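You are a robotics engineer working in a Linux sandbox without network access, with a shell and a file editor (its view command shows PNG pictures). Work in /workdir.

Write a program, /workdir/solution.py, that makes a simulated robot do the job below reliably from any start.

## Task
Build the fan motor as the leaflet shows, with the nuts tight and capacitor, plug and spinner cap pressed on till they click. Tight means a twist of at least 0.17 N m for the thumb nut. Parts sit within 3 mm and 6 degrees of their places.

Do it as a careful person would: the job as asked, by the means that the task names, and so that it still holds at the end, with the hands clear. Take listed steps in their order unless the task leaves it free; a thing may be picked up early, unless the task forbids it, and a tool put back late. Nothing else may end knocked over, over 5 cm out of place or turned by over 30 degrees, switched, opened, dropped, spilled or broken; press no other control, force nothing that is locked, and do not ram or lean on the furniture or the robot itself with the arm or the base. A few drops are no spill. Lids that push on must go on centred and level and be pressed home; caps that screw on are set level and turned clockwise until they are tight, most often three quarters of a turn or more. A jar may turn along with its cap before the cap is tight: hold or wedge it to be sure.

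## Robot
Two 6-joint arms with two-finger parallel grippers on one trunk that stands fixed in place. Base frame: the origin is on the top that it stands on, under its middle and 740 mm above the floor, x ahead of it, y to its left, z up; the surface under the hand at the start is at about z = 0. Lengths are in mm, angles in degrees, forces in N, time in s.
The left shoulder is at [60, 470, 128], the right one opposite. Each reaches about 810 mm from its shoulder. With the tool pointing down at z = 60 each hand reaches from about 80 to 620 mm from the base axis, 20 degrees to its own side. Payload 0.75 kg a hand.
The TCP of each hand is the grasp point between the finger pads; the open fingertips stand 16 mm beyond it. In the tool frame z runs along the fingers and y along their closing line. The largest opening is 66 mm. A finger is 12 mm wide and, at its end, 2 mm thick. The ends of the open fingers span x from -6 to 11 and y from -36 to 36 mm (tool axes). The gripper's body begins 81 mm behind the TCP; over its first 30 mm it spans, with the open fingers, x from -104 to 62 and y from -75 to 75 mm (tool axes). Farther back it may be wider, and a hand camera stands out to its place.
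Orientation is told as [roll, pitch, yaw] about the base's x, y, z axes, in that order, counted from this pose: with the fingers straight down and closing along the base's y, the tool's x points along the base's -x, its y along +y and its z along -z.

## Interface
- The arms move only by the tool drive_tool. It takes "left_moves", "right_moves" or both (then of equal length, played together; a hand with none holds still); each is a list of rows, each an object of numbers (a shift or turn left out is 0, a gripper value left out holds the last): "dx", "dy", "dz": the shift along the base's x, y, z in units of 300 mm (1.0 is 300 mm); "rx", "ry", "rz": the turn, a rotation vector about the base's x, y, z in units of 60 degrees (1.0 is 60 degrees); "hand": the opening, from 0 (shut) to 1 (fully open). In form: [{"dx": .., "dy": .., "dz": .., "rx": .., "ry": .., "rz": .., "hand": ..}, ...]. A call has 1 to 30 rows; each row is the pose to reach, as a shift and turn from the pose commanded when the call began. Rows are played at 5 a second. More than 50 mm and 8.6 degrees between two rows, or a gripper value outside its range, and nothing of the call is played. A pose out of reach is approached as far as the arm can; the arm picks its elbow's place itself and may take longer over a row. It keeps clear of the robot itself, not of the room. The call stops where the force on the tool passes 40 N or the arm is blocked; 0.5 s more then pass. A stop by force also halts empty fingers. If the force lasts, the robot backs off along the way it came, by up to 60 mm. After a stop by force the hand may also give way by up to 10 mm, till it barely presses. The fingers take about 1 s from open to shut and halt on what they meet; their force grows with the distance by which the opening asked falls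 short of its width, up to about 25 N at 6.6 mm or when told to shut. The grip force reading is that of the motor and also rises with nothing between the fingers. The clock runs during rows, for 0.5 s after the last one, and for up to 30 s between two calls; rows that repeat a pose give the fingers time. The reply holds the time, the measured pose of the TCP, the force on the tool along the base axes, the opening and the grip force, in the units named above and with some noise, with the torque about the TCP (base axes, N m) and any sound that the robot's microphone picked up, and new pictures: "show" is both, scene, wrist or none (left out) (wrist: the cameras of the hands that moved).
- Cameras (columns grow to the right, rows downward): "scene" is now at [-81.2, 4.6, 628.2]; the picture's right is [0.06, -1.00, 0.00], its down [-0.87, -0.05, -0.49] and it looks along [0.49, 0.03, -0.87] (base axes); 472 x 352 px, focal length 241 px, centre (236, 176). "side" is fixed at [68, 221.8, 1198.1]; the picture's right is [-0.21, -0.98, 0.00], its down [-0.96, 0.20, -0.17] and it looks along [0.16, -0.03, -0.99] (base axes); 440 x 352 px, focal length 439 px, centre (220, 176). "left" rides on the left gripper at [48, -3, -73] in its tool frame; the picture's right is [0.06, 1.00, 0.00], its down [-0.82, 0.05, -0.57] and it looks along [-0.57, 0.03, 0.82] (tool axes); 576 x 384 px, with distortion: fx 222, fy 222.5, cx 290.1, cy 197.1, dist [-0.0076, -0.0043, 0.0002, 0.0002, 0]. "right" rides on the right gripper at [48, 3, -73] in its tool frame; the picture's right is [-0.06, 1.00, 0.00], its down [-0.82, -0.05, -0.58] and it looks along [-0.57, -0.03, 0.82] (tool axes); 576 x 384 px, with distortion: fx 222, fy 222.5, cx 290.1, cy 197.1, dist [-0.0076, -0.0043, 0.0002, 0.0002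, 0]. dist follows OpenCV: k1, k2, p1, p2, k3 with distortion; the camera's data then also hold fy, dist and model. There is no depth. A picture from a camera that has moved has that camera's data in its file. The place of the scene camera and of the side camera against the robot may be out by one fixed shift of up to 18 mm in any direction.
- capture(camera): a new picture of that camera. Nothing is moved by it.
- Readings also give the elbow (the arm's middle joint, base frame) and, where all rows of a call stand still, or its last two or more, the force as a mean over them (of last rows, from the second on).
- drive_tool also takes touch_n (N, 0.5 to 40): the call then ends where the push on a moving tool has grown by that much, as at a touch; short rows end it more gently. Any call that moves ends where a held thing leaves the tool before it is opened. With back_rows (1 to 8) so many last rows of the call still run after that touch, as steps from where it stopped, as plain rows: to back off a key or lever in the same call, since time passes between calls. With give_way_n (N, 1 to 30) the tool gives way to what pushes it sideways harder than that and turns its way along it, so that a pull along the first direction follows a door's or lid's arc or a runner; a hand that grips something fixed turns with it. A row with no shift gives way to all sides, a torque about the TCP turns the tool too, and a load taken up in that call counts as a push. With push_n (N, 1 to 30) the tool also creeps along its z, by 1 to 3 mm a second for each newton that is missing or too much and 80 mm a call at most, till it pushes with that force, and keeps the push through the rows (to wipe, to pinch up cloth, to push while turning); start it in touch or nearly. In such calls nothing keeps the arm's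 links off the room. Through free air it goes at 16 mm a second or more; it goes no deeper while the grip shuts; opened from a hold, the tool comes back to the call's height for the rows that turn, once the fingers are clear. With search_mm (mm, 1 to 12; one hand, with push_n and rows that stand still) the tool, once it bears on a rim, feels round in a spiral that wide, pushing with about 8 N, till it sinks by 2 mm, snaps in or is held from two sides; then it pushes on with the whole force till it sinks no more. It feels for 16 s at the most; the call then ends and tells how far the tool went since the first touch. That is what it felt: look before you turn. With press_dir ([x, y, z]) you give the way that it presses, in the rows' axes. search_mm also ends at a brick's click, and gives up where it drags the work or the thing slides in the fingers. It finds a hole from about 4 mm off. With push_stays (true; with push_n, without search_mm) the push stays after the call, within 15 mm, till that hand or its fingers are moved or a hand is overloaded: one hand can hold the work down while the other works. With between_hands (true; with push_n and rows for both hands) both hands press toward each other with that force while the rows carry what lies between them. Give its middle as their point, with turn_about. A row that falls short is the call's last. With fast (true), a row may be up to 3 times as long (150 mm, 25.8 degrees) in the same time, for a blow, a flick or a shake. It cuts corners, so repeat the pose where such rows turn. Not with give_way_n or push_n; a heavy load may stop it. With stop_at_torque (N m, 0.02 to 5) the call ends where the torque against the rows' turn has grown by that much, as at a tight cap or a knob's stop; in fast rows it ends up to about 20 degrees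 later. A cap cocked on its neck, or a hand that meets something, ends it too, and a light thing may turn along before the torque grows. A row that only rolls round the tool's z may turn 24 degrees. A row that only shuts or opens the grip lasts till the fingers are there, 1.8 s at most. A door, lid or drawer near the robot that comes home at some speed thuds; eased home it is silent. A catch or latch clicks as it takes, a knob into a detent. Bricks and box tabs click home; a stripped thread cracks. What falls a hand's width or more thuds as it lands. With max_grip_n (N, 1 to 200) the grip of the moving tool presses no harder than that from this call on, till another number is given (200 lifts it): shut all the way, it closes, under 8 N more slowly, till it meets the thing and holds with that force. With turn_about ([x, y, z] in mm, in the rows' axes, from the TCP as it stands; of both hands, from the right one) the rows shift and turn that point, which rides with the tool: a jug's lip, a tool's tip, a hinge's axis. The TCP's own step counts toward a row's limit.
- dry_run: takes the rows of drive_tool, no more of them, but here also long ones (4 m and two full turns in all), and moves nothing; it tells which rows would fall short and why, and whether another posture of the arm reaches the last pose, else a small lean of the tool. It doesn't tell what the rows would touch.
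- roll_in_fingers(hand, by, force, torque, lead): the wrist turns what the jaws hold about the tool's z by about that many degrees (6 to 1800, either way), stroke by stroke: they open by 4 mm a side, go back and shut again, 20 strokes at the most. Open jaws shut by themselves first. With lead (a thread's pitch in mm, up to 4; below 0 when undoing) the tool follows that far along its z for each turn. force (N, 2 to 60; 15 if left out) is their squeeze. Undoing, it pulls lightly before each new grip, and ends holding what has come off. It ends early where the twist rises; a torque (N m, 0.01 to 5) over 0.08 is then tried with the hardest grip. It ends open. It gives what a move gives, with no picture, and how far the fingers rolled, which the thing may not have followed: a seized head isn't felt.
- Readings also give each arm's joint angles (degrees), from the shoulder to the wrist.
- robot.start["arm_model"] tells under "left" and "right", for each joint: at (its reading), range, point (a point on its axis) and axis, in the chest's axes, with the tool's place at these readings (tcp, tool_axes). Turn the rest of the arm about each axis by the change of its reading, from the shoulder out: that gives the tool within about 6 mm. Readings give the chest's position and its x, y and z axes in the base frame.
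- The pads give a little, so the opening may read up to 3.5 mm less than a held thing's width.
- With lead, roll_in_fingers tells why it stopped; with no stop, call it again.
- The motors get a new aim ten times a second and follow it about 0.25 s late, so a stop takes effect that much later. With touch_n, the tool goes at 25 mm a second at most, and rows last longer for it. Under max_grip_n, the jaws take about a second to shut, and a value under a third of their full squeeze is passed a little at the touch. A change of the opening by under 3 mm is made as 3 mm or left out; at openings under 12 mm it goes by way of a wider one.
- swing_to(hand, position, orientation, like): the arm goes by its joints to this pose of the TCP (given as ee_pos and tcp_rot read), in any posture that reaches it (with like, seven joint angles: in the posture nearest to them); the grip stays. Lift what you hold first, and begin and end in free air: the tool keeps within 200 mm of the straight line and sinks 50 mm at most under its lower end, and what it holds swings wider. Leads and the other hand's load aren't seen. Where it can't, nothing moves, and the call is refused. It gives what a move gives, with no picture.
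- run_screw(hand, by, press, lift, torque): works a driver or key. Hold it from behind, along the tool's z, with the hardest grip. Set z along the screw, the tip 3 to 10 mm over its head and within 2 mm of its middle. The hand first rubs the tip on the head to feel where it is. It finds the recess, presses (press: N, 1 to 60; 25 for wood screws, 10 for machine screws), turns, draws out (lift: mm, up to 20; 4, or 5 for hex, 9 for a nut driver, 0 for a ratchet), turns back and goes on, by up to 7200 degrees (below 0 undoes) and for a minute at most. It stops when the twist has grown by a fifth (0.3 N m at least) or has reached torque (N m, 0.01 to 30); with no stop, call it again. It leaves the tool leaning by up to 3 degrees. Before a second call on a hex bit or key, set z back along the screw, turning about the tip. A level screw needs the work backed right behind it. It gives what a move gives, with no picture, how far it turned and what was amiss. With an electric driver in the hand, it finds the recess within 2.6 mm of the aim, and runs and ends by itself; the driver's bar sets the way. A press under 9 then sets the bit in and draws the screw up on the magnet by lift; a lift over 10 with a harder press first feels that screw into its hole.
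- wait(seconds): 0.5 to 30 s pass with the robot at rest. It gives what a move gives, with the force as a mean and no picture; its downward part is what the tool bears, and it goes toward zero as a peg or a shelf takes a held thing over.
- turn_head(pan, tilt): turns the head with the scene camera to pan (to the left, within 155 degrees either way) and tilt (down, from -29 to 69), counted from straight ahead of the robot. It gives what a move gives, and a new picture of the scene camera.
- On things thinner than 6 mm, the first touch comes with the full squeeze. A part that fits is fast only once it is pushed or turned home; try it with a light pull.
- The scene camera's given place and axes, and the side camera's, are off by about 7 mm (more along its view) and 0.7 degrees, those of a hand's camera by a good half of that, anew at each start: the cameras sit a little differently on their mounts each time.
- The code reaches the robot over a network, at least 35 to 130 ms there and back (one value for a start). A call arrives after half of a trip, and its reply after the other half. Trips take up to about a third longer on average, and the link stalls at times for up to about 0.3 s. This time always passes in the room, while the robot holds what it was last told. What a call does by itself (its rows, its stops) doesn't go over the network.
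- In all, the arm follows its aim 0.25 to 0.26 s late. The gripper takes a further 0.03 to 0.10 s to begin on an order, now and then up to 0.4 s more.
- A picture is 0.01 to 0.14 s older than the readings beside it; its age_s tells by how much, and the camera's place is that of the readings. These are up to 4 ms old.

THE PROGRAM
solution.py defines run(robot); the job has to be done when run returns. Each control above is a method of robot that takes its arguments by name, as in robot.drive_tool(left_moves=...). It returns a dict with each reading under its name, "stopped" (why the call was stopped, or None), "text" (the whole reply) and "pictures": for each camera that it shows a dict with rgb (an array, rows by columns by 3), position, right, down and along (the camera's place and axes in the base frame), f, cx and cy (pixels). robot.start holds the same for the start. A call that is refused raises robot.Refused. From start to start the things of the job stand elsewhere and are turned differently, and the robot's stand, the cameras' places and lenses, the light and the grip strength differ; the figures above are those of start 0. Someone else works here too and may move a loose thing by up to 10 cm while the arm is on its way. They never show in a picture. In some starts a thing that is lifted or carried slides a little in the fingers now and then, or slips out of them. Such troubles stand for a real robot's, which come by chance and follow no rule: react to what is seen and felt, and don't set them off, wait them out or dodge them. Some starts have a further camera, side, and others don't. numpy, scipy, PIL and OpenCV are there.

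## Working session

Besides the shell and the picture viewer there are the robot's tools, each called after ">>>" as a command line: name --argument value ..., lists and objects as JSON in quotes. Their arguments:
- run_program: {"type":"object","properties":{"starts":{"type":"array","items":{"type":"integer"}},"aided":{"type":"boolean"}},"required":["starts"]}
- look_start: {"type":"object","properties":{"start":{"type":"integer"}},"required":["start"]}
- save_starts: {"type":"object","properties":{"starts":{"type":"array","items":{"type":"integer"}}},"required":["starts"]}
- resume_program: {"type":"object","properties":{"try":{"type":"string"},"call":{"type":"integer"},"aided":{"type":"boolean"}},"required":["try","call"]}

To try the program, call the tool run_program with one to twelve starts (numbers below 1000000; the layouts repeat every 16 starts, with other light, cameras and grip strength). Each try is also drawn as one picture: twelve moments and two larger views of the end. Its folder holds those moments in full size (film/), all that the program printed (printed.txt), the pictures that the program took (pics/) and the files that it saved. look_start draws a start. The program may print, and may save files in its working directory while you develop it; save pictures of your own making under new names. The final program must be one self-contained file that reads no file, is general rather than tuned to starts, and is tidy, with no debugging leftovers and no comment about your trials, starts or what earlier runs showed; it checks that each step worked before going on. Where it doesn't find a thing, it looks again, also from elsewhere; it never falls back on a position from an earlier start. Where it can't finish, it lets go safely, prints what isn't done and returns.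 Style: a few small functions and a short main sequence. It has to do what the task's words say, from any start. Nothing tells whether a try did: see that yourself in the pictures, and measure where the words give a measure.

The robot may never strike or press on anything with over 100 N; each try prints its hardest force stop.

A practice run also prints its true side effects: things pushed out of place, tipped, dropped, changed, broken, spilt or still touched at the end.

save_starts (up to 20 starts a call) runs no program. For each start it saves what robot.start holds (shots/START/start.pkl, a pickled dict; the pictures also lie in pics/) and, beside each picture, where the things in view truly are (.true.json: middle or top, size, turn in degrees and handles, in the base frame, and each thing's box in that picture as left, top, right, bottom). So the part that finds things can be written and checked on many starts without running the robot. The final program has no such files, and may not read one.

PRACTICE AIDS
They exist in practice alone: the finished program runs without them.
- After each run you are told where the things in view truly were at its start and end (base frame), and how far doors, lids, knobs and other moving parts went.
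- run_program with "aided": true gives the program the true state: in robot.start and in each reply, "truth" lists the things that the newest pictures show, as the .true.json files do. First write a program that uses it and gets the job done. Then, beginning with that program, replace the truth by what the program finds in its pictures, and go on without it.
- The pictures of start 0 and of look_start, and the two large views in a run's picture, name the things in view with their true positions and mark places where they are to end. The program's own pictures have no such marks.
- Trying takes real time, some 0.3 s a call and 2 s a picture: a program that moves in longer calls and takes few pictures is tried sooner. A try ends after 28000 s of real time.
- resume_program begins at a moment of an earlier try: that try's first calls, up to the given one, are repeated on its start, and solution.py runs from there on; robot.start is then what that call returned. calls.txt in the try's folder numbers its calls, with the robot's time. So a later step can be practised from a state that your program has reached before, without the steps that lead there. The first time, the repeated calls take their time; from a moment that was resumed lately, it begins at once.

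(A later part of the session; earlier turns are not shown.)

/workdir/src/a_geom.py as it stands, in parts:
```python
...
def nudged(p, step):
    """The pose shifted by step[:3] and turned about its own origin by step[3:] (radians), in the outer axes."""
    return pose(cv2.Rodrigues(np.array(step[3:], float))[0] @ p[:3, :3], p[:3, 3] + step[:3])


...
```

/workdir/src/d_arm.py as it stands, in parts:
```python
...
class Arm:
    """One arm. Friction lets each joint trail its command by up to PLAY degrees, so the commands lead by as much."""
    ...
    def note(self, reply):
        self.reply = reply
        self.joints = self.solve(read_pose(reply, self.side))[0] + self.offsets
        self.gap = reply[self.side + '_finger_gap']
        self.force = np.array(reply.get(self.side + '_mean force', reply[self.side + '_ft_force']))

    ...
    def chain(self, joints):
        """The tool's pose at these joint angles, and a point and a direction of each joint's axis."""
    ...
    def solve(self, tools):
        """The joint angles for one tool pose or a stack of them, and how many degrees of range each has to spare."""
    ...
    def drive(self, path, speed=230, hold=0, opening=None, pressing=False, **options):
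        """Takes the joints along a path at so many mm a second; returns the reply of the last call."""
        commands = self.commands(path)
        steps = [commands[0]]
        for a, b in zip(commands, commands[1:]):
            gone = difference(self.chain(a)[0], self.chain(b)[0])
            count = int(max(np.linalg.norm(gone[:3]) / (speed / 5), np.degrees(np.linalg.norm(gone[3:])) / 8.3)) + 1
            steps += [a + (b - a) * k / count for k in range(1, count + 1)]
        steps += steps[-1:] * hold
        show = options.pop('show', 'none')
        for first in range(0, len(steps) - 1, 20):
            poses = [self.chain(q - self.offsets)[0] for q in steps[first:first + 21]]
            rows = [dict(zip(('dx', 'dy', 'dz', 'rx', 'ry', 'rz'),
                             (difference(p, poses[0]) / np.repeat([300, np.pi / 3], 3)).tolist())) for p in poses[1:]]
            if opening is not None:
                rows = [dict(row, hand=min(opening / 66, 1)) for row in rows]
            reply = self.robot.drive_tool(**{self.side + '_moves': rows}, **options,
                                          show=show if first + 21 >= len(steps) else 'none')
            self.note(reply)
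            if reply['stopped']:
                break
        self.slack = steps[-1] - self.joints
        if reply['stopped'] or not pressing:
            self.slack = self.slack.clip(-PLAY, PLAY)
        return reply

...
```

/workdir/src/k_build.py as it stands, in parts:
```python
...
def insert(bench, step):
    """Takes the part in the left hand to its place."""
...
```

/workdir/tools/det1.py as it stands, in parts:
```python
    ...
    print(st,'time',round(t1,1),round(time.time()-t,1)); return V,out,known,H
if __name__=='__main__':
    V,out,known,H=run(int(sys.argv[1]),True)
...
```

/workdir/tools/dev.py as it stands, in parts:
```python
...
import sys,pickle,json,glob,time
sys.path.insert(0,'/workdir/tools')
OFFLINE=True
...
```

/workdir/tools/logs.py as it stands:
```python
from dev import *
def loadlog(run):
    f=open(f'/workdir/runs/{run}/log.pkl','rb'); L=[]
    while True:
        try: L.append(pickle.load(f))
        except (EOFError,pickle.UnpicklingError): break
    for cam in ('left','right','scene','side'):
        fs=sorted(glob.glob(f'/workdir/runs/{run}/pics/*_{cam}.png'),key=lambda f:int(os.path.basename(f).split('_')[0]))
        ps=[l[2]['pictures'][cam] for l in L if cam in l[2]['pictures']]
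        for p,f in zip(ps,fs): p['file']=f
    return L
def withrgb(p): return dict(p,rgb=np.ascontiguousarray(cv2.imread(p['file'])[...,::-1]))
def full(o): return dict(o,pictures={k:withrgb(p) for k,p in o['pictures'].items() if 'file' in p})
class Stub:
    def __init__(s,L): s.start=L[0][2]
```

>>> run_program --starts '[0,1,4,6,8,13]'

```text
start 0: the program ran to its end; ended at 866 s after 261 calls; force stops 0; side effects: none; picture: runs/008_start0/film.png
truly, at the start (base frame, mm): motor bearing middle [335.0, -163.0, 17.0], turned -141.0 degrees; stator yoke middle [187.0, 283.0, 13.0], turned 146.0 degrees; red wound pole middle [444.0, 149.0, 26.0], turned -32.0 degrees; yellow wound pole middle [318.0, -324.0, 26.0], turned -176.0 degrees; red wound pole middle [172.0, -84.0, 26.0], turned -23.0 degrees; yellow wound pole middle [159.0, 16.0, 26.0], turned 40.0 degrees; rotor middle [487.0, -215.0, 71.0], turned 118.0 degrees; brass spacer middle [252.0, 72.0, 17.0], turned 73.0 degrees; motor bearing middle [415.0, 72.0, 5.0], turned 11.0 degrees; front end shield middle [401.0, 283.0, 19.0], turned 63.0 degrees; drive collar middle [480.0, -298.0, 5.0], turned -21.0 degrees; fan impeller middle [407.0, 558.0, 13.0], turned 11.0 degrees; thumb nut middle [171.0, 77.0, 8.0], turned 36.0 degrees; thumb nut middle [249.0, 137.0, 18.0], turned 157.0 degrees; thumb nut middle [138.0, 135.0, 8.0], turned -25.0 degrees; thumb nut middle [203.0, 134.0, 8.0], turned 96.0 degrees
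truly, at the end (base frame, mm): motor bearing middle [328.0, 140.0, 33.0], turned 31.0 degrees; stator yoke middle [317.0, 130.0, 53.0], turned 90.0 degrees; red wound pole middle [318.0, 98.0, 54.0], turned -90.0 degrees; yellow wound pole middle [285.0, 130.0, 54.0], turned 180.0 degrees; red wound pole middle [317.0, 163.0, 54.0], turned 90.0 degrees; yellow wound pole middle [350.0, 130.0, 54.0], turned 0.0 degrees; rotor middle [487.0, -215.0, 71.0], turned 118.0 degrees; brass spacer middle [252.0, 72.0, 17.0], turned 73.0 degrees; motor bearing middle [415.0, 72.0, 5.0], turned 11.0 degrees; front end shield middle [401.0, 283.0, 19.0], turned 63.0 degrees; drive collar middle [480.0, -298.0, 5.0], turned -21.0 degrees; fan impeller middle [407.0, 558.0, 13.0], turned 11.0 degrees; thumb nut middle [171.0, 77.0, 8.0], turned 36.0 degrees; thumb nut middle [249.0, 137.0, 18.0], turned 157.0 degrees; thumb nut middle [138.0, 135.0, 8.0], turned -25.0 degrees; thumb nut middle [203.0, 134.0, 8.0], turned 96.0 degrees
calls 261 cpu 68

start 1: the program ran to its end; ended at 734 s after 259 calls; force stops 1, the hardest at 43 N; side effects: none; picture: runs/008_start1/film.png
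truly, at the start (base frame, mm): motor bearing middle [453.0, 52.0, 5.0], turned -93.0 degrees; stator yoke middle [159.0, 297.0, 13.0], turned -92.0 degrees; red wound pole middle [313.0, -189.0, 38.0], turned -152.0 degrees; yellow wound pole middle [450.0, -309.0, 26.0], turned 37.0 degrees; red wound pole middle [240.0, -20.0, 38.0], turned 100.0 degrees; yellow wound pole middle [162.0, -23.0, 26.0], turned 40.0 degrees; rotor middle [280.0, -322.0, 71.0], turned 124.0 degrees; brass spacer middle [381.0, -109.0, 19.0], turned 175.0 degrees; motor bearing middle [407.0, 155.0, 10.0], turned -31.0 degrees; front end shield middle [401.0, 288.0, 19.0], turned 72.0 degrees; drive collar middle [332.0, 17.0, 5.0], turned -173.0 degrees; fan impeller middle [341.0, 508.0, 13.0], turned -12.0 degrees; thumb nut middle [463.0, -95.0, 8.0], turned 78.0 degrees; thumb nut middle [160.0, 125.0, 8.0], turned 56.0 degrees; thumb nut middle [186.0, -175.0, 8.0], turned -20.0 degrees; thumb nut middle [163.0, -247.0, 8.0], turned -37.0 degrees
truly, at the end (base frame, mm): motor bearing middle [318.0, 125.0, 37.0], turned -75.0 degrees; stator yoke middle [159.0, 297.0, 13.0], turned -92.0 degrees; red wound pole middle [313.0, -189.0, 38.0], turned -152.0 degrees; yellow wound pole middle [450.0, -309.0, 26.0], turned 37.0 degrees; red wound pole middle [240.0, -20.0, 38.0], turned 100.0 degrees; yellow wound pole middle [162.0, -23.0, 26.0], turned 40.0 degrees; rotor middle [21.0, -64.0, 21.0], turned -113.0 degrees; motor bearing middle [326.0, 144.0, 33.0], turned -35.0 degrees; front end shield middle [401.0, 288.0, 19.0], turned 72.0 degrees; drive collar middle [295.0, 137.0, 36.0], turned -177.0 degrees; fan impeller middle [336.0, 134.0, 65.0], turned -136.0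 degrees; thumb nut middle [463.0, -95.0, 8.0], turned 78.0 degrees; thumb nut middle [160.0, 125.0, 8.0], turned 56.0 degrees; thumb nut middle [186.0, -175.0, 8.0], turned -20.0 degrees; thumb nut middle [163.0, -247.0, 8.0], turned -37.0 degrees; fan capacitor middle [384.0, -304.0, 8.0], turned -89.0 degrees
calls 259 cpu 62

start 4: the program ran to its end; ended at 353 s after 92 calls; force stops 0; side effects: fan plug is still touched; picture: runs/008_start4/film.png
truly, at the start (base frame, mm): motor bearing middle [532.0, -167.0, 5.0], turned 129.0 degrees; stator yoke middle [163.0, 317.0, 13.0], turned -167.0 degrees; red wound pole middle [178.0, 141.0, 26.0], turned -4.0 degrees; yellow wound pole middle [162.0, -34.0, 26.0], turned 94.0 degrees; red wound pole middle [476.0, -192.0, 26.0], turned 172.0 degrees; yellow wound pole middle [302.0, -155.0, 38.0], turned 4.0 degrees; rotor middle [328.0, -276.0, 71.0], turned 48.0 degrees; brass spacer middle [302.0, -57.0, 19.0], turned 149.0 degrees; motor bearing middle [235.0, 204.0, 11.0], turned 101.0 degrees; front end shield middle [338.0, 385.0, 19.0], turned -112.0 degrees; drive collar middle [107.0, 157.0, 5.0], turned -46.0 degrees; fan impeller middle [349.0, 593.0, 13.0], turned -109.0 degrees; thumb nut middle [408.0, 274.0, 8.0], turned -13.0 degrees; thumb nut middle [179.0, -201.0, 11.0], turned -86.0 degrees; thumb nut middle [450.0, -20.0, 8.0], turned 58.0 degrees; thumb nut middle [427.0, -120.0, 20.0], turned -131.0 degrees
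truly, at the end (base frame, mm): motor bearing middle [532.0, -167.0, 5.0], turned 129.0 degrees; stator yoke middle [163.0, 317.0, 13.0], turned -167.0 degrees; red wound pole middle [178.0, 141.0, 26.0], turned -4.0 degrees; yellow wound pole middle [162.0, -34.0, 26.0], turned 94.0 degrees; red wound pole middle [459.0, -178.0, 15.0], turned -177.0 degrees; yellow wound pole middle [302.0, -155.0, 38.0], turned 4.0 degrees; rotor middle [328.0, -276.0, 71.0], turned 48.0 degrees; brass spacer middle [302.0, -57.0, 19.0], turned 149.0 degrees; motor bearing middle [235.0, 204.0, 11.0], turned 101.0 degrees; front end shield middle [338.0, 385.0, 19.0], turned -112.0 degrees; drive collar middle [107.0, 157.0, 5.0], turned -46.0 degrees; fan impeller middle [349.0, 593.0, 13.0], turned -109.0 degrees; thumb nut middle [408.0, 274.0, 8.0], turned -13.0 degrees; thumb nut middle [179.0, -201.0, 11.0], turned -86.0 degrees; thumb nut middle [450.0, -20.0, 8.0], turned 58.0 degrees; thumb nut middle [427.0, -120.0, 20.0], turned -131.0 degrees

start 6: the program ran to its end; ended at 879 s after 186 calls; force stops 0; side effects: none; picture: runs/008_start6/film.png
truly, at the start (base frame, mm): motor bearing middle [226.0, 159.0, 5.0], turned 136.0 degrees; stator yoke middle [236.0, 325.0, 13.0], turned -143.0 degrees; red wound pole middle [501.0, -124.0, 26.0], turned -40.0 degrees; yellow wound pole middle [390.0, 31.0, 26.0], turned 53.0 degrees; red wound pole middle [357.0, -204.0, 38.0], turned -100.0 degrees; yellow wound pole middle [258.0, -93.0, 38.0], turned 3.0 degrees; rotor middle [426.0, -319.0, 71.0], turned -75.0 degrees; brass spacer middle [456.0, -150.0, 7.0], turned -79.0 degrees; motor bearing middle [411.0, 212.0, 5.0], turned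 179.0 degrees; front end shield middle [386.0, 341.0, 19.0], turned -80.0 degrees; drive collar middle [81.0, -157.0, 5.0], turned 119.0 degrees; fan impeller middle [357.0, 550.0, 13.0], turned -16.0 degrees; thumb nut middle [377.0, -97.0, 20.0], turned 114.0 degrees; thumb nut middle [161.0, -37.0, 8.0], turned 101.0 degrees; thumb nut middle [281.0, -282.0, 20.0], turned 119.0 degrees; thumb nut middle [424.0, 99.0, 8.0], turned 45.0 degrees
truly, at the end (base frame, mm): motor bearing middle [226.0, 159.0, 5.0], turned 136.0 degrees; stator yoke middle [319.0, 129.0, 53.0], turned 180.0 degrees; red wound pole middle [501.0, -124.0, 26.0], turned -40.0 degrees; yellow wound pole middle [390.0, 31.0, 26.0], turned 53.0 degrees; red wound pole middle [357.0, -204.0, 38.0], turned -100.0 degrees; yellow wound pole middle [262.0, -86.0, 38.0], turned 8.0 degrees; rotor middle [426.0, -319.0, 71.0], turned -75.0 degrees; front end shield middle [386.0, 341.0, 19.0], turned -80.0 degrees; drive collar middle [81.0, -157.0, 5.0], turned 119.0 degrees; fan impeller middle [357.0, 550.0, 13.0], turned -16.0 degrees; thumb nut middle [352.0, -50.0, 20.0], turned 104.0 degrees; thumb nut middle [360.0, 172.0, 110.0], turned 112.0 degrees; thumb nut middle [276.0, 172.0, 104.0], turned -140.0 degrees; fan capacitor middle [223.0, -188.0, 20.0], turned 173.0 degrees; link plug middle [220.0, 21.0, 6.0], turned -87.0 degrees; spinner cap middle [139.0, 94.0, 12.0], turned -35.0 degrees
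calls 186 cpu 61

start 8: the program ran to its end; ended at 469 s after 142 calls; force stops 0; side effects: none; picture: runs/008_start8/film.png
truly, at the start (base frame, mm): motor bearing middle [446.0, 87.0, 10.0], turned -175.0 degrees; stator yoke middle [246.0, 366.0, 13.0], turned -73.0 degrees; red wound pole middle [194.0, -51.0, 26.0], turned 128.0 degrees; yellow wound pole middle [187.0, -136.0, 26.0], turned 69.0 degrees; red wound pole middle [191.0, 23.0, 26.0], turned 133.0 degrees; yellow wound pole middle [539.0, -125.0, 14.0], turned -109.0 degrees; rotor middle [483.0, -155.0, 83.0], turned 174.0 degrees; brass spacer middle [512.0, 153.0, 7.0], turned -156.0 degrees; motor bearing middle [259.0, 156.0, 5.0], turned 22.0 degrees; front end shield middle [397.0, 374.0, 19.0], turned -116.0 degrees; drive collar middle [203.0, 169.0, 5.0], turned -25.0 degrees; fan impeller middle [309.0, 621.0, 13.0], turned -116.0 degrees; thumb nut middle [340.0, -62.0, 20.0], turned 50.0 degrees; thumb nut middle [330.0, -265.0, 8.0], turned 147.0 degrees; thumb nut middle [388.0, -247.0, 8.0], turned 1.0 degrees; thumb nut middle [416.0, 23.0, 20.0], turned -55.0 degrees
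truly, at the end (base frame, mm): motor bearing middle [446.0, 87.0, 10.0], turned -175.0 degrees; stator yoke middle [368.0, 179.0, 53.0], turned -90.0 degrees; red wound pole middle [194.0, -51.0, 26.0], turned 128.0 degrees; yellow wound pole middle [187.0, -136.0, 26.0], turned 69.0 degrees; red wound pole middle [368.0, 212.0, 54.0], turned 90.0 degrees; yellow wound pole middle [539.0, -125.0, 14.0], turned -109.0 degrees; rotor middle [483.0, -155.0, 83.0], turned 174.0 degrees; brass spacer middle [512.0, 153.0, 7.0], turned -156.0 degrees; motor bearing middle [260.0, 156.0, 15.0], turned 37.0 degrees; front end shield middle [397.0, 374.0, 19.0], turned -116.0 degrees; drive collar middle [203.0, 169.0, 5.0], turned -25.0 degrees; fan impeller middle [309.0, 621.0, 13.0], turned -116.0 degrees; thumb nut middle [340.0, -62.0, 20.0], turned 50.0 degrees; thumb nut middle [330.0, -265.0, 8.0], turned 147.0 degrees; thumb nut middle [388.0, -247.0, 8.0], turned 1.0 degrees; thumb nut middle [416.0, 23.0, 20.0], turned -55.0 degrees
calls 142 cpu 52

start 13: the program ran to its end; ended at 645 s after 128 calls; force stops 0; side effects: none; picture: runs/008_start13/film.png
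truly, at the start (base frame, mm): motor bearing middle [262.0, -206.0, 17.0], turned 76.0 degrees; stator yoke middle [123.0, 304.0, 13.0], turned -92.0 degrees; red wound pole middle [137.0, -22.0, 26.0], turned -89.0 degrees; yellow wound pole middle [435.0, -95.0, 38.0], turned -32.0 degrees; red wound pole middle [346.0, -181.0, 38.0], turned 93.0 degrees; yellow wound pole middle [342.0, -8.0, 38.0], turned -93.0 degrees; rotor middle [493.0, -267.0, 71.0], turned 34.0 degrees; brass spacer middle [367.0, -235.0, 19.0], turned 38.0 degrees; motor bearing middle [190.0, 130.0, 5.0], turned 53.0 degrees; front end shield middle [403.0, 333.0, 19.0], turned 86.0 degrees; drive collar middle [97.0, -163.0, 5.0], turned 113.0 degrees; fan impeller middle [480.0, 534.0, 13.0], turned 94.0 degrees; thumb nut middle [461.0, 122.0, 8.0], turned 25.0 degrees; thumb nut middle [166.0, -70.0, 8.0], turned -81.0 degrees; thumb nut middle [233.0, -292.0, 8.0], turned 10.0 degrees; thumb nut middle [286.0, -296.0, 8.0], turned 171.0 degrees
truly, at the end (base frame, mm): motor bearing middle [262.0, -206.0, 17.0], turned 76.0 degrees; stator yoke middle [123.0, 304.0, 13.0], turned -92.0 degrees; red wound pole middle [137.0, -22.0, 26.0], turned -89.0 degrees; yellow wound pole middle [435.0, -95.0, 38.0], turned -32.0 degrees; red wound pole middle [346.0, -181.0, 38.0], turned 93.0 degrees; yellow wound pole middle [342.0, -8.0, 38.0], turned -93.0 degrees; rotor middle [493.0, -267.0, 71.0], turned 34.0 degrees; brass spacer middle [367.0, -235.0, 19.0], turned 38.0 degrees; motor bearing middle [190.0, 130.0, 5.0], turned 53.0 degrees; front end shield middle [319.0, 130.0, 59.0], turned 90.0 degrees; drive collar middle [97.0, -163.0, 5.0], turned 113.0 degrees; fan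 impeller middle [480.0, 534.0, 13.0], turned 94.0 degrees; thumb nut middle [461.0, 122.0, 8.0], turned 25.0 degrees; thumb nut middle [360.0, 172.0, 104.0], turned -8.0 degrees; thumb nut middle [233.0, -292.0, 8.0], turned 10.0 degrees; thumb nut middle [286.0, -296.0, 8.0], turned 171.0 degrees
calls 128 cpu 44
```

```bash
cd /workdir; sed -n '/STEP 0/,/STEP 3/p' runs/008_start0/dev.txt | cut -c1-200
```

```text
[74 278s] STEP 0 bearing cpu 38
[74 278s]  fitting 0.37956678186439974 0.0 30 0.4
[74 278s]  plan bearing [ 334.76 -163.75   14.23] move right cost 5.0 lean 0 width 30 tool tilt 0 [5.15 9.27  inf 4.96]
[75 302s]    refit bearing share 0.55 len 462 [ 1.52 -0.88  0.13 -0.65  0.86 -0.28]
[76 304s]     reach off [ 0.77  2.97 -3.85] tilt [-0.05  0.16  0.55]
[77 305s]     reach off [2.54 1.6  2.01] tilt [ 0.35 -0.23 -0.05]
[78 306s]     reach off [ 0.03  0.21 -0.19] tilt [-0.06 -0.23 -0.05]
[79 308s]    gripped gap 28.7 (width 30.0) force 25.3
[80 309s]    hold bearing gap 28.7 share 0.51 len 707 [-0.76  0.53 -1.11  0.24 -1.13  0.03]
[80 309s]   put bearing cost [1.51] at [260. -60.  12.] axis [-0. -0.  1.]
[81 314s]    hold bearing gap 28.7 share 0.48 len 707 [ 0.04  0.16 -0.06 -0.91  0.16 -0.12]
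[82 317s]    down [ 0.02 -0.62 -0.88  0.11 -0.09  0.48] force [-1.7 -1.9 -0.4]
[84 320s]    refit bearing share 0.60 len 544 [-0.55 -0.18 -0.55 -0.8   1.48  2.08]
[84 320s]  plan bearing [259.58 -60.73  15.95] direct left cost 0.2 lean 0 width 30 tool tilt 2 [5.15 9.27 0.21]
[88 339s]    refit bearing share 0.58 len 492 [ 0.25 -1.02 -1.23  0.98 -1.2  -0.6 ]
[89 341s]     reach off [-0.7  -0.18  0.78] tilt [-0.29  0.28  0.03]
[90 342s]    gripped gap 28.7 (width 30.0) force 24.6
[91 344s]    hold bearing gap 28.7 share 0.57 len 713 [ 0.15  0.36 -0.81 -0.59  1.2  -0.13]
[94 355s]    hold bearing gap 28.7 share 0.58 len 709 [ 0.14 -0.13 -0.24  1.15 -0.04  0.1 ]
[94 355s]    base share 0.46 len 4666 [-0.01  0.53  1.   -0.07 -0.08  0.01]
[95 359s]    hold bearing gap 28.7 share 0.60 len 710 [ 0.15  0.02 -0.15 -0.3   0.73  0.19]
[95 359s]    base share 0.44 len 4641 [ 0.13  0.55  1.29 -0.16 -0.28  0.02]
[96 360s]     reach off [ 0.98 -2.31  2.07] tilt [-0.52 -0.13 -0.28]
[97 361s]     reach off [ 0.77 -2.01  1.96] tilt [-0.41 -0.11  0.22]
[98 362s]     reach off [1.79 0.98 1.01] tilt [ 0.08 -0.23 -0.46]
[99 363s]     reach off [0.23 2.34 0.73] tilt [ 0.38  0.26 -0.56]
[100 364s]     reach off [-0.89  1.47  0.8 ] tilt [-0.01  0.77 -0.08]
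[101 365s]   over rim 2 [-0.13  1.55  3.66  0.81 -0.57  0.09]
[102 366s]   went [-1.01  1.62  3.56  1.12 -0.36  0.19] force [-1.5  2.2 -1.2] stopped in row 3 (left hand): the force 
[103 376s]   searched [ 9.28 11.18  2.46  0.79 -0.34 -0.81] force [-1.07  2.22  8.81] None [9.3, 9.1, 0.0] None
[103 376s]    hold bearing gap 28.7 share 0.58 len 716 [ 0.    0.03 -0.09 -0.25  0.36  0.05]
[104 378s]   went [ 9.25 11.13  2.45  1.14  0.12 -0.94] force [-0.3  0.8  0.2] stopped in row 3 (left hand): the force 
[105 388s]   searched [ 8.94 17.63  1.9   0.11 -0.24 -2.74] force [-1.7   0.26  8.89] None [-0.4, 7.2, -0.5] None
[105 388s]    hold bearing gap 28.4 share 0.57 len 703 [-0.21 -0.03 -0.18  0.35  0.87 -0.05]
[106 389s]   went [10.74 15.63  1.77 -0.12  0.63 -2.8 ] force [0.4 0.3 0.4] stopped in row 4 (left hand): the force 
[107 406s]   searched [ 9.48 16.76  1.84 -1.5   0.37 -0.53] force [-3.25 -2.82  9.02] None [-1.4, 1.9, -0.3] None
[107 406s]    hold bearing gap 28.4 share 0.57 len 703 [ 0.16 -0.03 -0.58  0.28  1.02 -0.04]
[109 410s]    base share 0.46 len 4764 [-0.07  0.44  1.17 -0.21 -0.03 -0.06]
[109 410s]    built bearing share 0.20 len 516 [-1.63  0.37  0.34 -0.58 -0.81  0.23]
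[109 410s]  RESULT bearing height 2.4 [-1.63  0.37  0.34 -0.58 -0.81  0.23]
[110 410s] STEP 1 stator yoke cpu 46
[110 410s]  fitting 0.3401676307736533 0.0 27.2 0.0
[110 410s]  plan stator yoke [189.19 281.85  13.71] direct left cost 0.2 lean 0 width 27 tool tilt 0 [0.15]
[112 416s]    refit stator yoke share 0.49 len 1963 [ 0.52  0.74 -0.03  0.27 -0.08  0.02]
[113 419s]     reach off [ 1.2   1.3  -4.86] tilt [1.03 0.47 0.18]
[114 420s]     reach off [1.89 0.84 0.3 ] tilt [ 0.13 -0.17  0.27]
[115 421s]     reach off [ 0.23 -0.33  0.21] tilt [-0.12  0.09  0.77]
[116 422s]    gripped gap 27.3 (width 27.2) force 24.8
[117 424s]    hold stator yoke gap 27.3 share 0.41 len 2216 [-0.01  0.41 -0.04  0.12 -0.18 -0.02]
[119 431s]    hold stator yoke gap 27.3 share 0.50 len 2235 [-0.06 -0.02  0.06  0.05 -0.1   0.06]
[119 431s]    base share 0.50 len 2378 [ 0.52  0.07  0.43  0.02 -0.06  0.12]
[120 434s]    hold stator yoke gap 27.3 share 0.48 len 2242 [ 0.03  0.02  0.06  0.01  0.03 -0.01]
[120 434s]    base share 0.47 len 2377 [ 0.1   0.19  0.43  0.04 -0.03  0.12]
[121 436s]     reach off [-0.41 -0.32 10.1 ] tilt [-1.01 -0.81  0.4 ]
[122 437s]     reach off [-0.1  -0.67  5.74] tilt [-0.73 -0.41  0.01]
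[123 438s]     reach off [0.82 0.29 0.67] tilt [ 0.05 -0.21  0.03]
[124 439s]     reach off [-0.14  0.19 -0.13] tilt [ 0.06 -0.07  0.04]
[124 439s]   over rim 67.9 [ 0.14 -0.19 70.53 -0.06  0.07 -0.04]
[125 444s]   went [ 0.45  0.42  4.23 -0.99 -0.72  0.03] force [ 1.6 -1.9 -3.5] 
[126 461s]   searched [ 1.94  0.07  0.28 -0.69 -1.83  0.93] force [0.45 0.83 3.9 ] None [0.4, -1.1, -1.9] None
[126 461s]    hold stator yoke gap 27.5 share 0.41 len 2250 [-0.97 -0.43 -0.28  1.75 -0.62  1.06]
[128 465s]    base share 0.38 len 2124 [ 0.32  0.41  0.59 -0.1  -0.17  0.13]
[128 465s]    built stator yoke share 0.44 len 2081 [ 0.64 -0.29  0.38  0.29 -0.02 -0.01]
[128 465s]  RESULT stator yoke height 0.5 [ 0.64 -0.29  0.37  0.29 -0.02 -0.01]
[129 466s] STEP 2 red pole cpu 48
[129 466s]  fitting 0.13194101972862868 0.0 13.2 0.0
[129 466s]  plan red pole [173.74 -84.95  24.24] direct left cost 0.3 lean 0 width 13 tool tilt 1 [0.35  inf 6.14]
[131 474s]    refit red pole share 0.40 len 538 [ 0.15 -0.57 -0.37  0.77  0.21 -0.42]
[132 476s]     reach off [-3.98  1.88  4.83] tilt [-0.15  0.57 -0.1 ]
[133 478s]     reach off [ 2.96 -1.95  7.78] tilt [-0.91 -0.41 -0.06]
[134 480s]     reach off [ 3.25 -2.77  7.69] tilt [-1.   -0.36  0.04]
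[135 481s]     reach off [ 0.11 -1.16  1.99] tilt [-0.42 -0.29  0.06]
[136 482s]     reach off [ 1.83 -1.1   3.82] tilt [-0.54  0.2   0.07]
[138 484s]    gripped gap 12.8 (width 13.2) force 25.5
[139 486s]    hold red pole gap 12.8 share 0.22 len 541 [-4.39  0.38 -1.15 -0.24 -4.16 -0.55]
[141 492s]    hold red pole gap 12.8 share 0.48 len 583 [ 1.68  0.61 -0.49 -0.69  3.56  0.11]
[141 492s]    base share 0.47 len 2373 [-0.37  0.55  0.34  0.07 -0.19  0.24]
[141 492s]    built stator yoke share 0.41 len 1316 [ 0.04  0.1  -0.02 -0.1   0.1   0.05]
[142 495s]    hold red pole gap 12.8 share 0.47 len 578 [-0.64  0.21  0.24 -0.25 -0.39 -0.18]
[142 495s]    base share 0.46 len 2492 [ 0.05  0.31  0.74 -0.16 -0.19  0.06]
[142 495s]    built stator yoke share 0.43 len 1419 [-0.12 -0.08 -0.02  0.22  0.14 -0.04]
[143 496s]     reach off [ 0.17 -0.27 -0.31] tilt [-0.1   0.44 -0.27]
[143 496s]   over rim 37.5 [ 0.27  0.17 40.31 -0.44 -0.1   0.26]
[144 498s]   went [ 0.22  1.4  25.84 -0.36  0.19 -0.07] force [-0.8  0.8  1.7] stopped in row 6 (left hand): the force 
[145 507s]    STOP stopped in row 2 (left hand): it sank and bears again, or is held from two sides; the commanded pose is now the measured one
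[145 507s]   searched [ 0.88 -0.69  5.62  0.7   0.46  0.4 ] force [-1.04  0.35  7.41] stopped in row 2 (left hand): it sank and bears again, or is held from two sides; the commanded pose is now the me
[145 507s]    hold red pole gap 12.8 share 0.40 len 574 [-0.3   0.16  0.03 -0.21 -0.26 -0.01]
[145 507s]   over rim 26.1 [ 1.04 -0.99  5.57  0.44  0.25  0.41]
[146 508s]   went [ 1.24 -0.98  5.57  0.35  0.25  0.62] force [ 1.1 -1.2 -0.3] stopped in row 4 (left hand): the force 
[147 526s]   searched [ 1.64 -0.17  5.35  0.34  0.05  0.31] force [-0.78  1.3   8.81] None [0.1, -0.2, -0.1] None
[147 526s]    hold red pole gap 12.8 share 0.42 len 568 [-0.68 -0.6   0.04  0.82 -0.8   0.07]
[148 527s]   went [ 0.45 -1.03  5.1  -0.64  0.88  0.48] force [-0.1  1.6  6. ] stopped in row 4 (left hand): the force 
[149 545s]   searched [ 0.54 -0.53  4.67 -2.13  1.97  0.93] force [ 0.81 -0.88  8.5 ] None [-2.1, 1.2, -0.7] None
[149 545s]    hold red pole gap 12.8 share 0.40 len 573 [ 0.43  0.07 -0.38 -0.23  0.55  0.64]
[150 546s]   went [ 0.53 -0.19  5.04 -1.7   1.75  0.37] force [-0.6  0.7  5.5] stopped in row 4 (left hand): the force 
[151 564s]   searched [-0.29 -1.24  3.63 -3.49  2.68 -0.51] force [2.23 0.76 8.77] None [-0.9, 0.1, -1.3] None
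[151 564s]    hold red pole gap 12.8 share 0.41 len 581 [ 0.7   0.97 -0.3  -1.22  0.72 -0.39]
[153 568s]    base share 0.42 len 2711 [-0.18  0.08  0.56 -0.17 -0.06 -0.03]
[153 568s]    built red pole share 0.41 len 387 [ 0.24  0.98  2.86 -0.59 -1.48  0.  ]
[153 568s]  RESULT red pole height 3.8 [ 0.7  -0.8   2.86 -1.49  0.58 -0.  ]
[154 569s] STEP 3 red pole cpu 51
```

```bash
cd /workdir; cat > tools/jf.py <<'E'
# reconstructs absolute joint commands from a log
from logs import *
def rowpose(c0,r): return nudged(c0,np.array([r.get(k,0) for k in ('dx','dy','dz','rx','ry','rz')])*np.repeat([300,np.pi/3],3))
def history(run,h,d0=np.zeros(6)):
    L=loadlog(run); arm=Arm(Stub(L),h); c=arm.chain(arm.joints+d0)[0]; out=[]; q0=arm.joints; known='start'
    for n,(name,kw,o) in enumerate(L[1:],1):
        rows=kw.get(h+'_moves') if name=='drive_tool' else None
        if rows is None and kw.get('hand')!=h: continue
        arm.note(o); q=arm.joints; path=None
        if rows is not None:
            P=np.array([c]+[rowpose(c,r) for r in rows]); path=arm.solve(P)[0]; c=P[-1]
        special=rows is None or 'push_n' in kw or o['stopped']
        if o['stopped'] and 'now the measured' in o['stopped']: c=arm.tool; known='reset'
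        elif special: known=None; c=arm.tool
        out.append(dict(n=n,q=q,q0=q0,path=path,c=arm.solve(c)[0],known=known,special=bool(special),kw=kw,o=o,tool=arm.tool)); q0=q
    return arm,out
if __name__=='__main__':
    arm,H=history(sys.argv[1],'left'); a,b=map(int,sys.argv[2:4])
    for e in H:
        if a<=e['n']<=b: print(e['n'],len(e['path'])-1 if e['path'] is not None else '-','dc',e['path'][-1]-e['path'][0] if e['path'] is not None else '','dq',e['q']-e['q0'],'e',e['c']-e['q'],'q',e['q'][:3].round(),'S' if e['special'] else '')
E
python3 tools/jf.py 008_start0 94 101;  python3 tools/jf.py 008_start0 112 125; python3 tools/jf.py 008_start0 131 143; python3 - <<'E'
import sys; sys.path.insert(0,'/workdir/tools')
from logs import *
L=loadlog('008_start0')
for n in (102,103,145): print(L[n][2]['text'][:420].replace('\n',' | '),'\n')
E
```

```text
94 3 dc [ 0.    2.15  2.85 -0.06 -5.    0.19] dq [-0.02  2.14  2.86  0.04 -5.02  0.16] e [-0.12  1.74  0.2  -0.14 -1.01  0.31] q [54. 21. 92.] 
95 14 dc [-0.32  1.18  3.07  0.4  -4.94 -0.4 ] dq [-0.46  0.54  3.64  0.22 -4.83 -0.41] e [ 0.03  2.38 -0.36  0.03 -1.13  0.32] q [53. 22. 96.] 
96 3 dc [ 0.72 -2.01  1.36  0.09 -2.28  0.72] dq [ 0.39 -0.76  1.21 -0.14 -2.12  0.63] e [ 0.36  1.13 -0.21  0.27 -1.28  0.41] q [54. 21. 97.] 
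97 2 dc [-0.25 -0.13 -0.87  0.23 -0.11 -0.5 ] dq [-0.02 -0.01 -0.01  0.06 -0.09 -0.55] e [ 0.14  1.01 -1.07  0.43 -1.3   0.46] q [54. 21. 97.] 
98 2 dc [-0.   -0.09 -0.28  0.18  0.25  0.49] dq [ 0.15  0.01 -0.23  0.43 -0.09  0.63] e [-0.01  0.91 -1.12  0.18 -0.97  0.33] q [54. 21. 97.] 
99 2 dc [ 0.15  0.98  0.38 -0.86 -0.37  0.25] dq [ 0.05 -0.02 -0.02 -0.26 -0.48  0.29] e [ 0.08  1.91 -0.72 -0.41 -0.86  0.29] q [54. 21. 97.] 
100 2 dc [ 0.05 -0.02 -0.02 -0.47  0.59  0.26] dq [ 0.13  0.01  0.01 -0.73 -0.   -0.  ] e [ 0.    1.88 -0.75 -0.16 -0.26  0.55] q [54. 21. 97.] 
101 2 dc [ 0.13  0.01  0.01 -0.3   0.45  0.  ] dq [ 0.03 -0.02  0.04 -0.34  0.74  0.18] e [ 0.11  1.91 -0.78 -0.12 -0.56  0.37] q [54. 21. 97.] 
112 1 dc [0. 0. 0. 0. 0. 0.] dq [ 0.01 -0.02  0.03  0.   -0.02  0.01] e [ 3.05  1.36 -2.04  1.03  0.09  1.36] q [ 66. -20. 141.] 
113 8 dc [  3.07   8.64   4.44  -2.26 -11.75   3.76] dq [  3.76   7.77   4.56  -2.59 -12.13   4.79] e [ 2.35  2.23 -2.15  1.36  0.47  0.32] q [ 70. -12. 145.] 
114 3 dc [-0.54  1.45 -0.89  0.53 -0.14 -0.55] dq [-0.15  1.55 -0.16  0.4  -0.32 -0.52] e [ 1.96  2.13 -2.88  1.49  0.65  0.28] q [ 70. -11. 145.] 
115 2 dc [ 0.26 -0.88  0.43 -0.98  0.17  0.14] dq [-0.18 -0.02  0.   -0.47  0.15 -0.36] e [ 2.41  1.28 -2.44  0.98  0.67  0.78] q [ 70. -11. 145.] 
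116 2 dc [0. 0. 0. 0. 0. 0.] dq [ 0.05  0.02 -0.02 -0.13 -0.02  0.24] e [ 2.36  1.26 -2.42  1.11  0.69  0.54] q [ 70. -11. 145.] 
117 7 dc [-0.17 -5.57 -3.29  0.36  7.82 -0.31] dq [-0.1  -4.8  -2.67  0.4   7.71 -0.44] e [ 2.3   0.49 -3.04  1.07  0.8   0.67] q [ 70. -16. 143.] 
118 20 dc [ -9.63  10.93 -31.68  -0.17  22.39 -42.68] dq [ -9.49  10.09 -31.4    0.65  21.68 -42.86] e [ 2.16  1.33 -3.32  0.25  1.52  0.86] q [ 60.  -6. 111.] 
119 8 dc [ -5.9   12.11 -11.56  -0.25   0.52 -28.11] dq [ -6.11  12.63 -12.06   0.23   0.29 -28.66] e [ 2.37  0.81 -2.82 -0.22  1.75  1.41] q [54.  7. 99.] 
120 12 dc [ 0.93  0.2   1.38 -1.16 -1.81  1.37] dq [ 1.03 -0.14  1.08 -1.06 -1.37  1.55] e [ 2.27  1.15 -2.52 -0.32  1.3   1.24] q [ 55.   7. 100.] 
121 3 dc [-0.43 -1.67  1.15 -0.15 -1.54 -0.42] dq [-0.24  0.07  1.04  0.   -1.54 -0.71] e [ 2.08 -0.59 -2.41 -0.48  1.3   1.53] q [ 55.   7. 101.] 
122 4 dc [ 0.52 -1.31 -0.03 -0.11  0.54  0.62] dq [ 0.15 -0.62  0.03 -0.16  0.12  0.58] e [ 2.45 -1.28 -2.47 -0.43  1.72  1.56] q [ 55.   6. 101.] 
123 3 dc [-0.21 -0.71 -0.47  0.43 -0.59 -0.18] dq [ 0.02 -0.73  0.07  0.3  -0.09 -0.09] e [ 2.21 -1.25 -3.01 -0.3   1.22  1.48] q [ 55.   6. 101.] 
124 2 dc [-0.02  0.89  0.11 -0.48 -0.08 -0.16] dq [-0.06 -0.01 -0.12 -0.12  0.05 -0.03] e [ 2.25 -0.35 -2.78 -0.67  1.09  1.34] q [ 55.   6. 101.] 
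125 20 dc [ -0.07   5.44   8.99   0.23 -13.17   0.41] dq [ -0.03   4.06   8.53  -0.16 -13.8    0.2 ] e [ 2.21  1.03 -2.32 -0.28  1.72  1.55] q [ 55.  10. 110.] 
131 4 dc [ 2.46  5.22 -7.5   0.08  2.51  4.47] dq [ 2.4   4.9  -7.05  0.1   2.23  4.61] e [ 0.06  0.32 -0.95  0.69  0.54 -1.88] q [79. 53. 33.] 
132 8 dc [-0.56  1.15  6.04  0.69 -5.81 -0.96] dq [-0.37  1.26  4.36  0.1  -5.46 -0.62] e [-0.12  0.21  0.73  1.28  0.19 -2.22] q [79. 54. 37.] 
133 4 dc [ 0.5  -1.94  1.43  0.6  -0.24  0.24] dq [ 0.3  -0.64  1.8   0.82 -0.23  0.25] e [ 0.07 -1.09  0.36  1.06  0.18 -2.23] q [79. 53. 39.] 
134 3 dc [-0.5  -0.57 -0.89 -0.5   0.28 -0.24] dq [ 0.04 -0.23  0.42 -0.06 -0.11 -0.06] e [-0.47 -1.43 -0.95  0.62  0.57 -2.41] q [79. 53. 40.] 
135 3 dc [-0.21 -0.28 -0.96 -0.16  0.32 -0.16] dq [-0.29 -0.08 -0.95  0.03  0.44 -0.32] e [-0.38 -1.63 -0.96  0.43  0.44 -2.26] q [79. 53. 39.] 
136 2 dc [ 0.5  -0.28  0.96 -0.2  -0.57  0.49] dq [ 0.35 -0.05  0.44 -0.49 -0.37  0.36] e [-0.23 -1.86 -0.45  0.71  0.24 -2.13] q [79. 53. 39.] 
137 2 dc [-0.5  -0.13 -1.03  0.51  0.61 -0.48] dq [-0.21 -0.04 -0.4   0.25  0.25 -0.22] e [-0.53 -1.94 -1.08  0.97  0.59 -2.39] q [79. 53. 39.] 
138 2 dc [0. 0. 0. 0. 0. 0.] dq [-0.03 -0.2   0.07  0.03 -0.09 -0.03] e [-0.5  -1.75 -1.14  0.94  0.68 -2.36] q [79. 53. 39.] 
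139 7 dc [ 0.25  2.54 -7.01 -0.26  6.52 -0.01] dq [ 0.02  0.25 -5.27 -0.09  5.32 -0.05] e [-0.27  0.54 -2.88  0.78  1.88 -2.32] q [79. 53. 34.] 
140 20 dc [-25.73 -36.53  50.08   1.95 -13.91  70.78] dq [-25.2  -33.09  45.24   1.57  -9.93  70.83] e [-0.81 -2.9   1.95  1.15 -2.1  -2.38] q [54. 20. 79.] 
141 5 dc [-4.47 -6.    8.44  0.39 -2.04 12.49] dq [-4.65 -6.25  8.6   0.56 -1.91 12.47] e [-0.63 -2.65  1.79  0.97 -2.23 -2.35] q [49. 14. 87.] 
142 7 dc [ 0.81 -2.81  7.71 -0.99 -9.4   0.84] dq [ 0.56 -2.85  7.45 -0.69 -8.93  1.13] e [-0.39 -2.6   2.05  0.68 -2.69 -2.65] q [50. 11. 95.] 
143 4 dc [-0.86  2.08  1.    1.21 -1.43 -1.64] dq [-0.34 -0.01  1.25  0.4  -1.69 -0.95] e [-0.91 -0.51  1.8   1.49 -2.42 -3.34] q [50. 11. 96.] 
time_s: 366.1 | left_ee_pos: [321.8, 132.4, 44.5] | left_tcp_rot: [2.8, -2.7, -1.0] | left_ft_force: [-1.5, 2.2, -1.2] | left_wrist_torque: [-0.07, -0.05, -0.04] | left_finger_gap: 28.7 | left_finger_force: 24.6 | left_joint angles: [54.0, 21.4, 0.0, 96.9, -4.3, 62.5, 55.0] | left_elbow: [157.0, 337.0, 385.8] | right_ee_pos: [251.0, -398.2, 277.7] | right_tcp_rot: [0.9, -1.4, 18.4] | right_ft_force: [0.1, -0.9, -1.0] | right_wrist_torque: [ 

time_s: 376.3 | left_ee_pos: [332.0, 142.0, 43.4] | left_tcp_rot: [2.5, -2.6, -2.0] | left_ft_force: [-6.3, 4.9, 7.3] | left_mean force: [-1.07, 2.22, 8.81] | left_wrist_torque: [-0.18, -0.03, -0.07] | left_finger_gap: 28.7 | left_finger_force: 24.8 | left_joint angles: [52.0, 21.1, 0.0, 97.5, -4.1, 61.7, 51.9] | left_elbow: [161.0, 341.2, 386.0] | right_ee_pos: [250.7, -398.1, 278.1] | right_tcp_rot: [0.9, -1.4, 18.4] | right_ft_force: [-1 

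time_s: 506.8 | left_ee_pos: [322.5, 165.3, 89.8] | left_tcp_rot: [-0.5, 1.1, -1.2] | left_ft_force: [0.5, -0.4, 6.3] | left_mean force: [-1.04, 0.35, 7.41] | left_wrist_torque: [0.12, 0.17, -0.01] | left_finger_gap: 12.8 | left_finger_force: 25.2 | left_joint angles: [48.7, 13.4, 0.0, 99.5, 1.3, 67.5, 47.0] | left_elbow: [144.1, 374.1, 406.1] | right_ee_pos: [250.6, -398.1, 278.2] | right_tcp_rot: [0.8, -1.3, 18.4] | right_ft_force: [0.3,  
```

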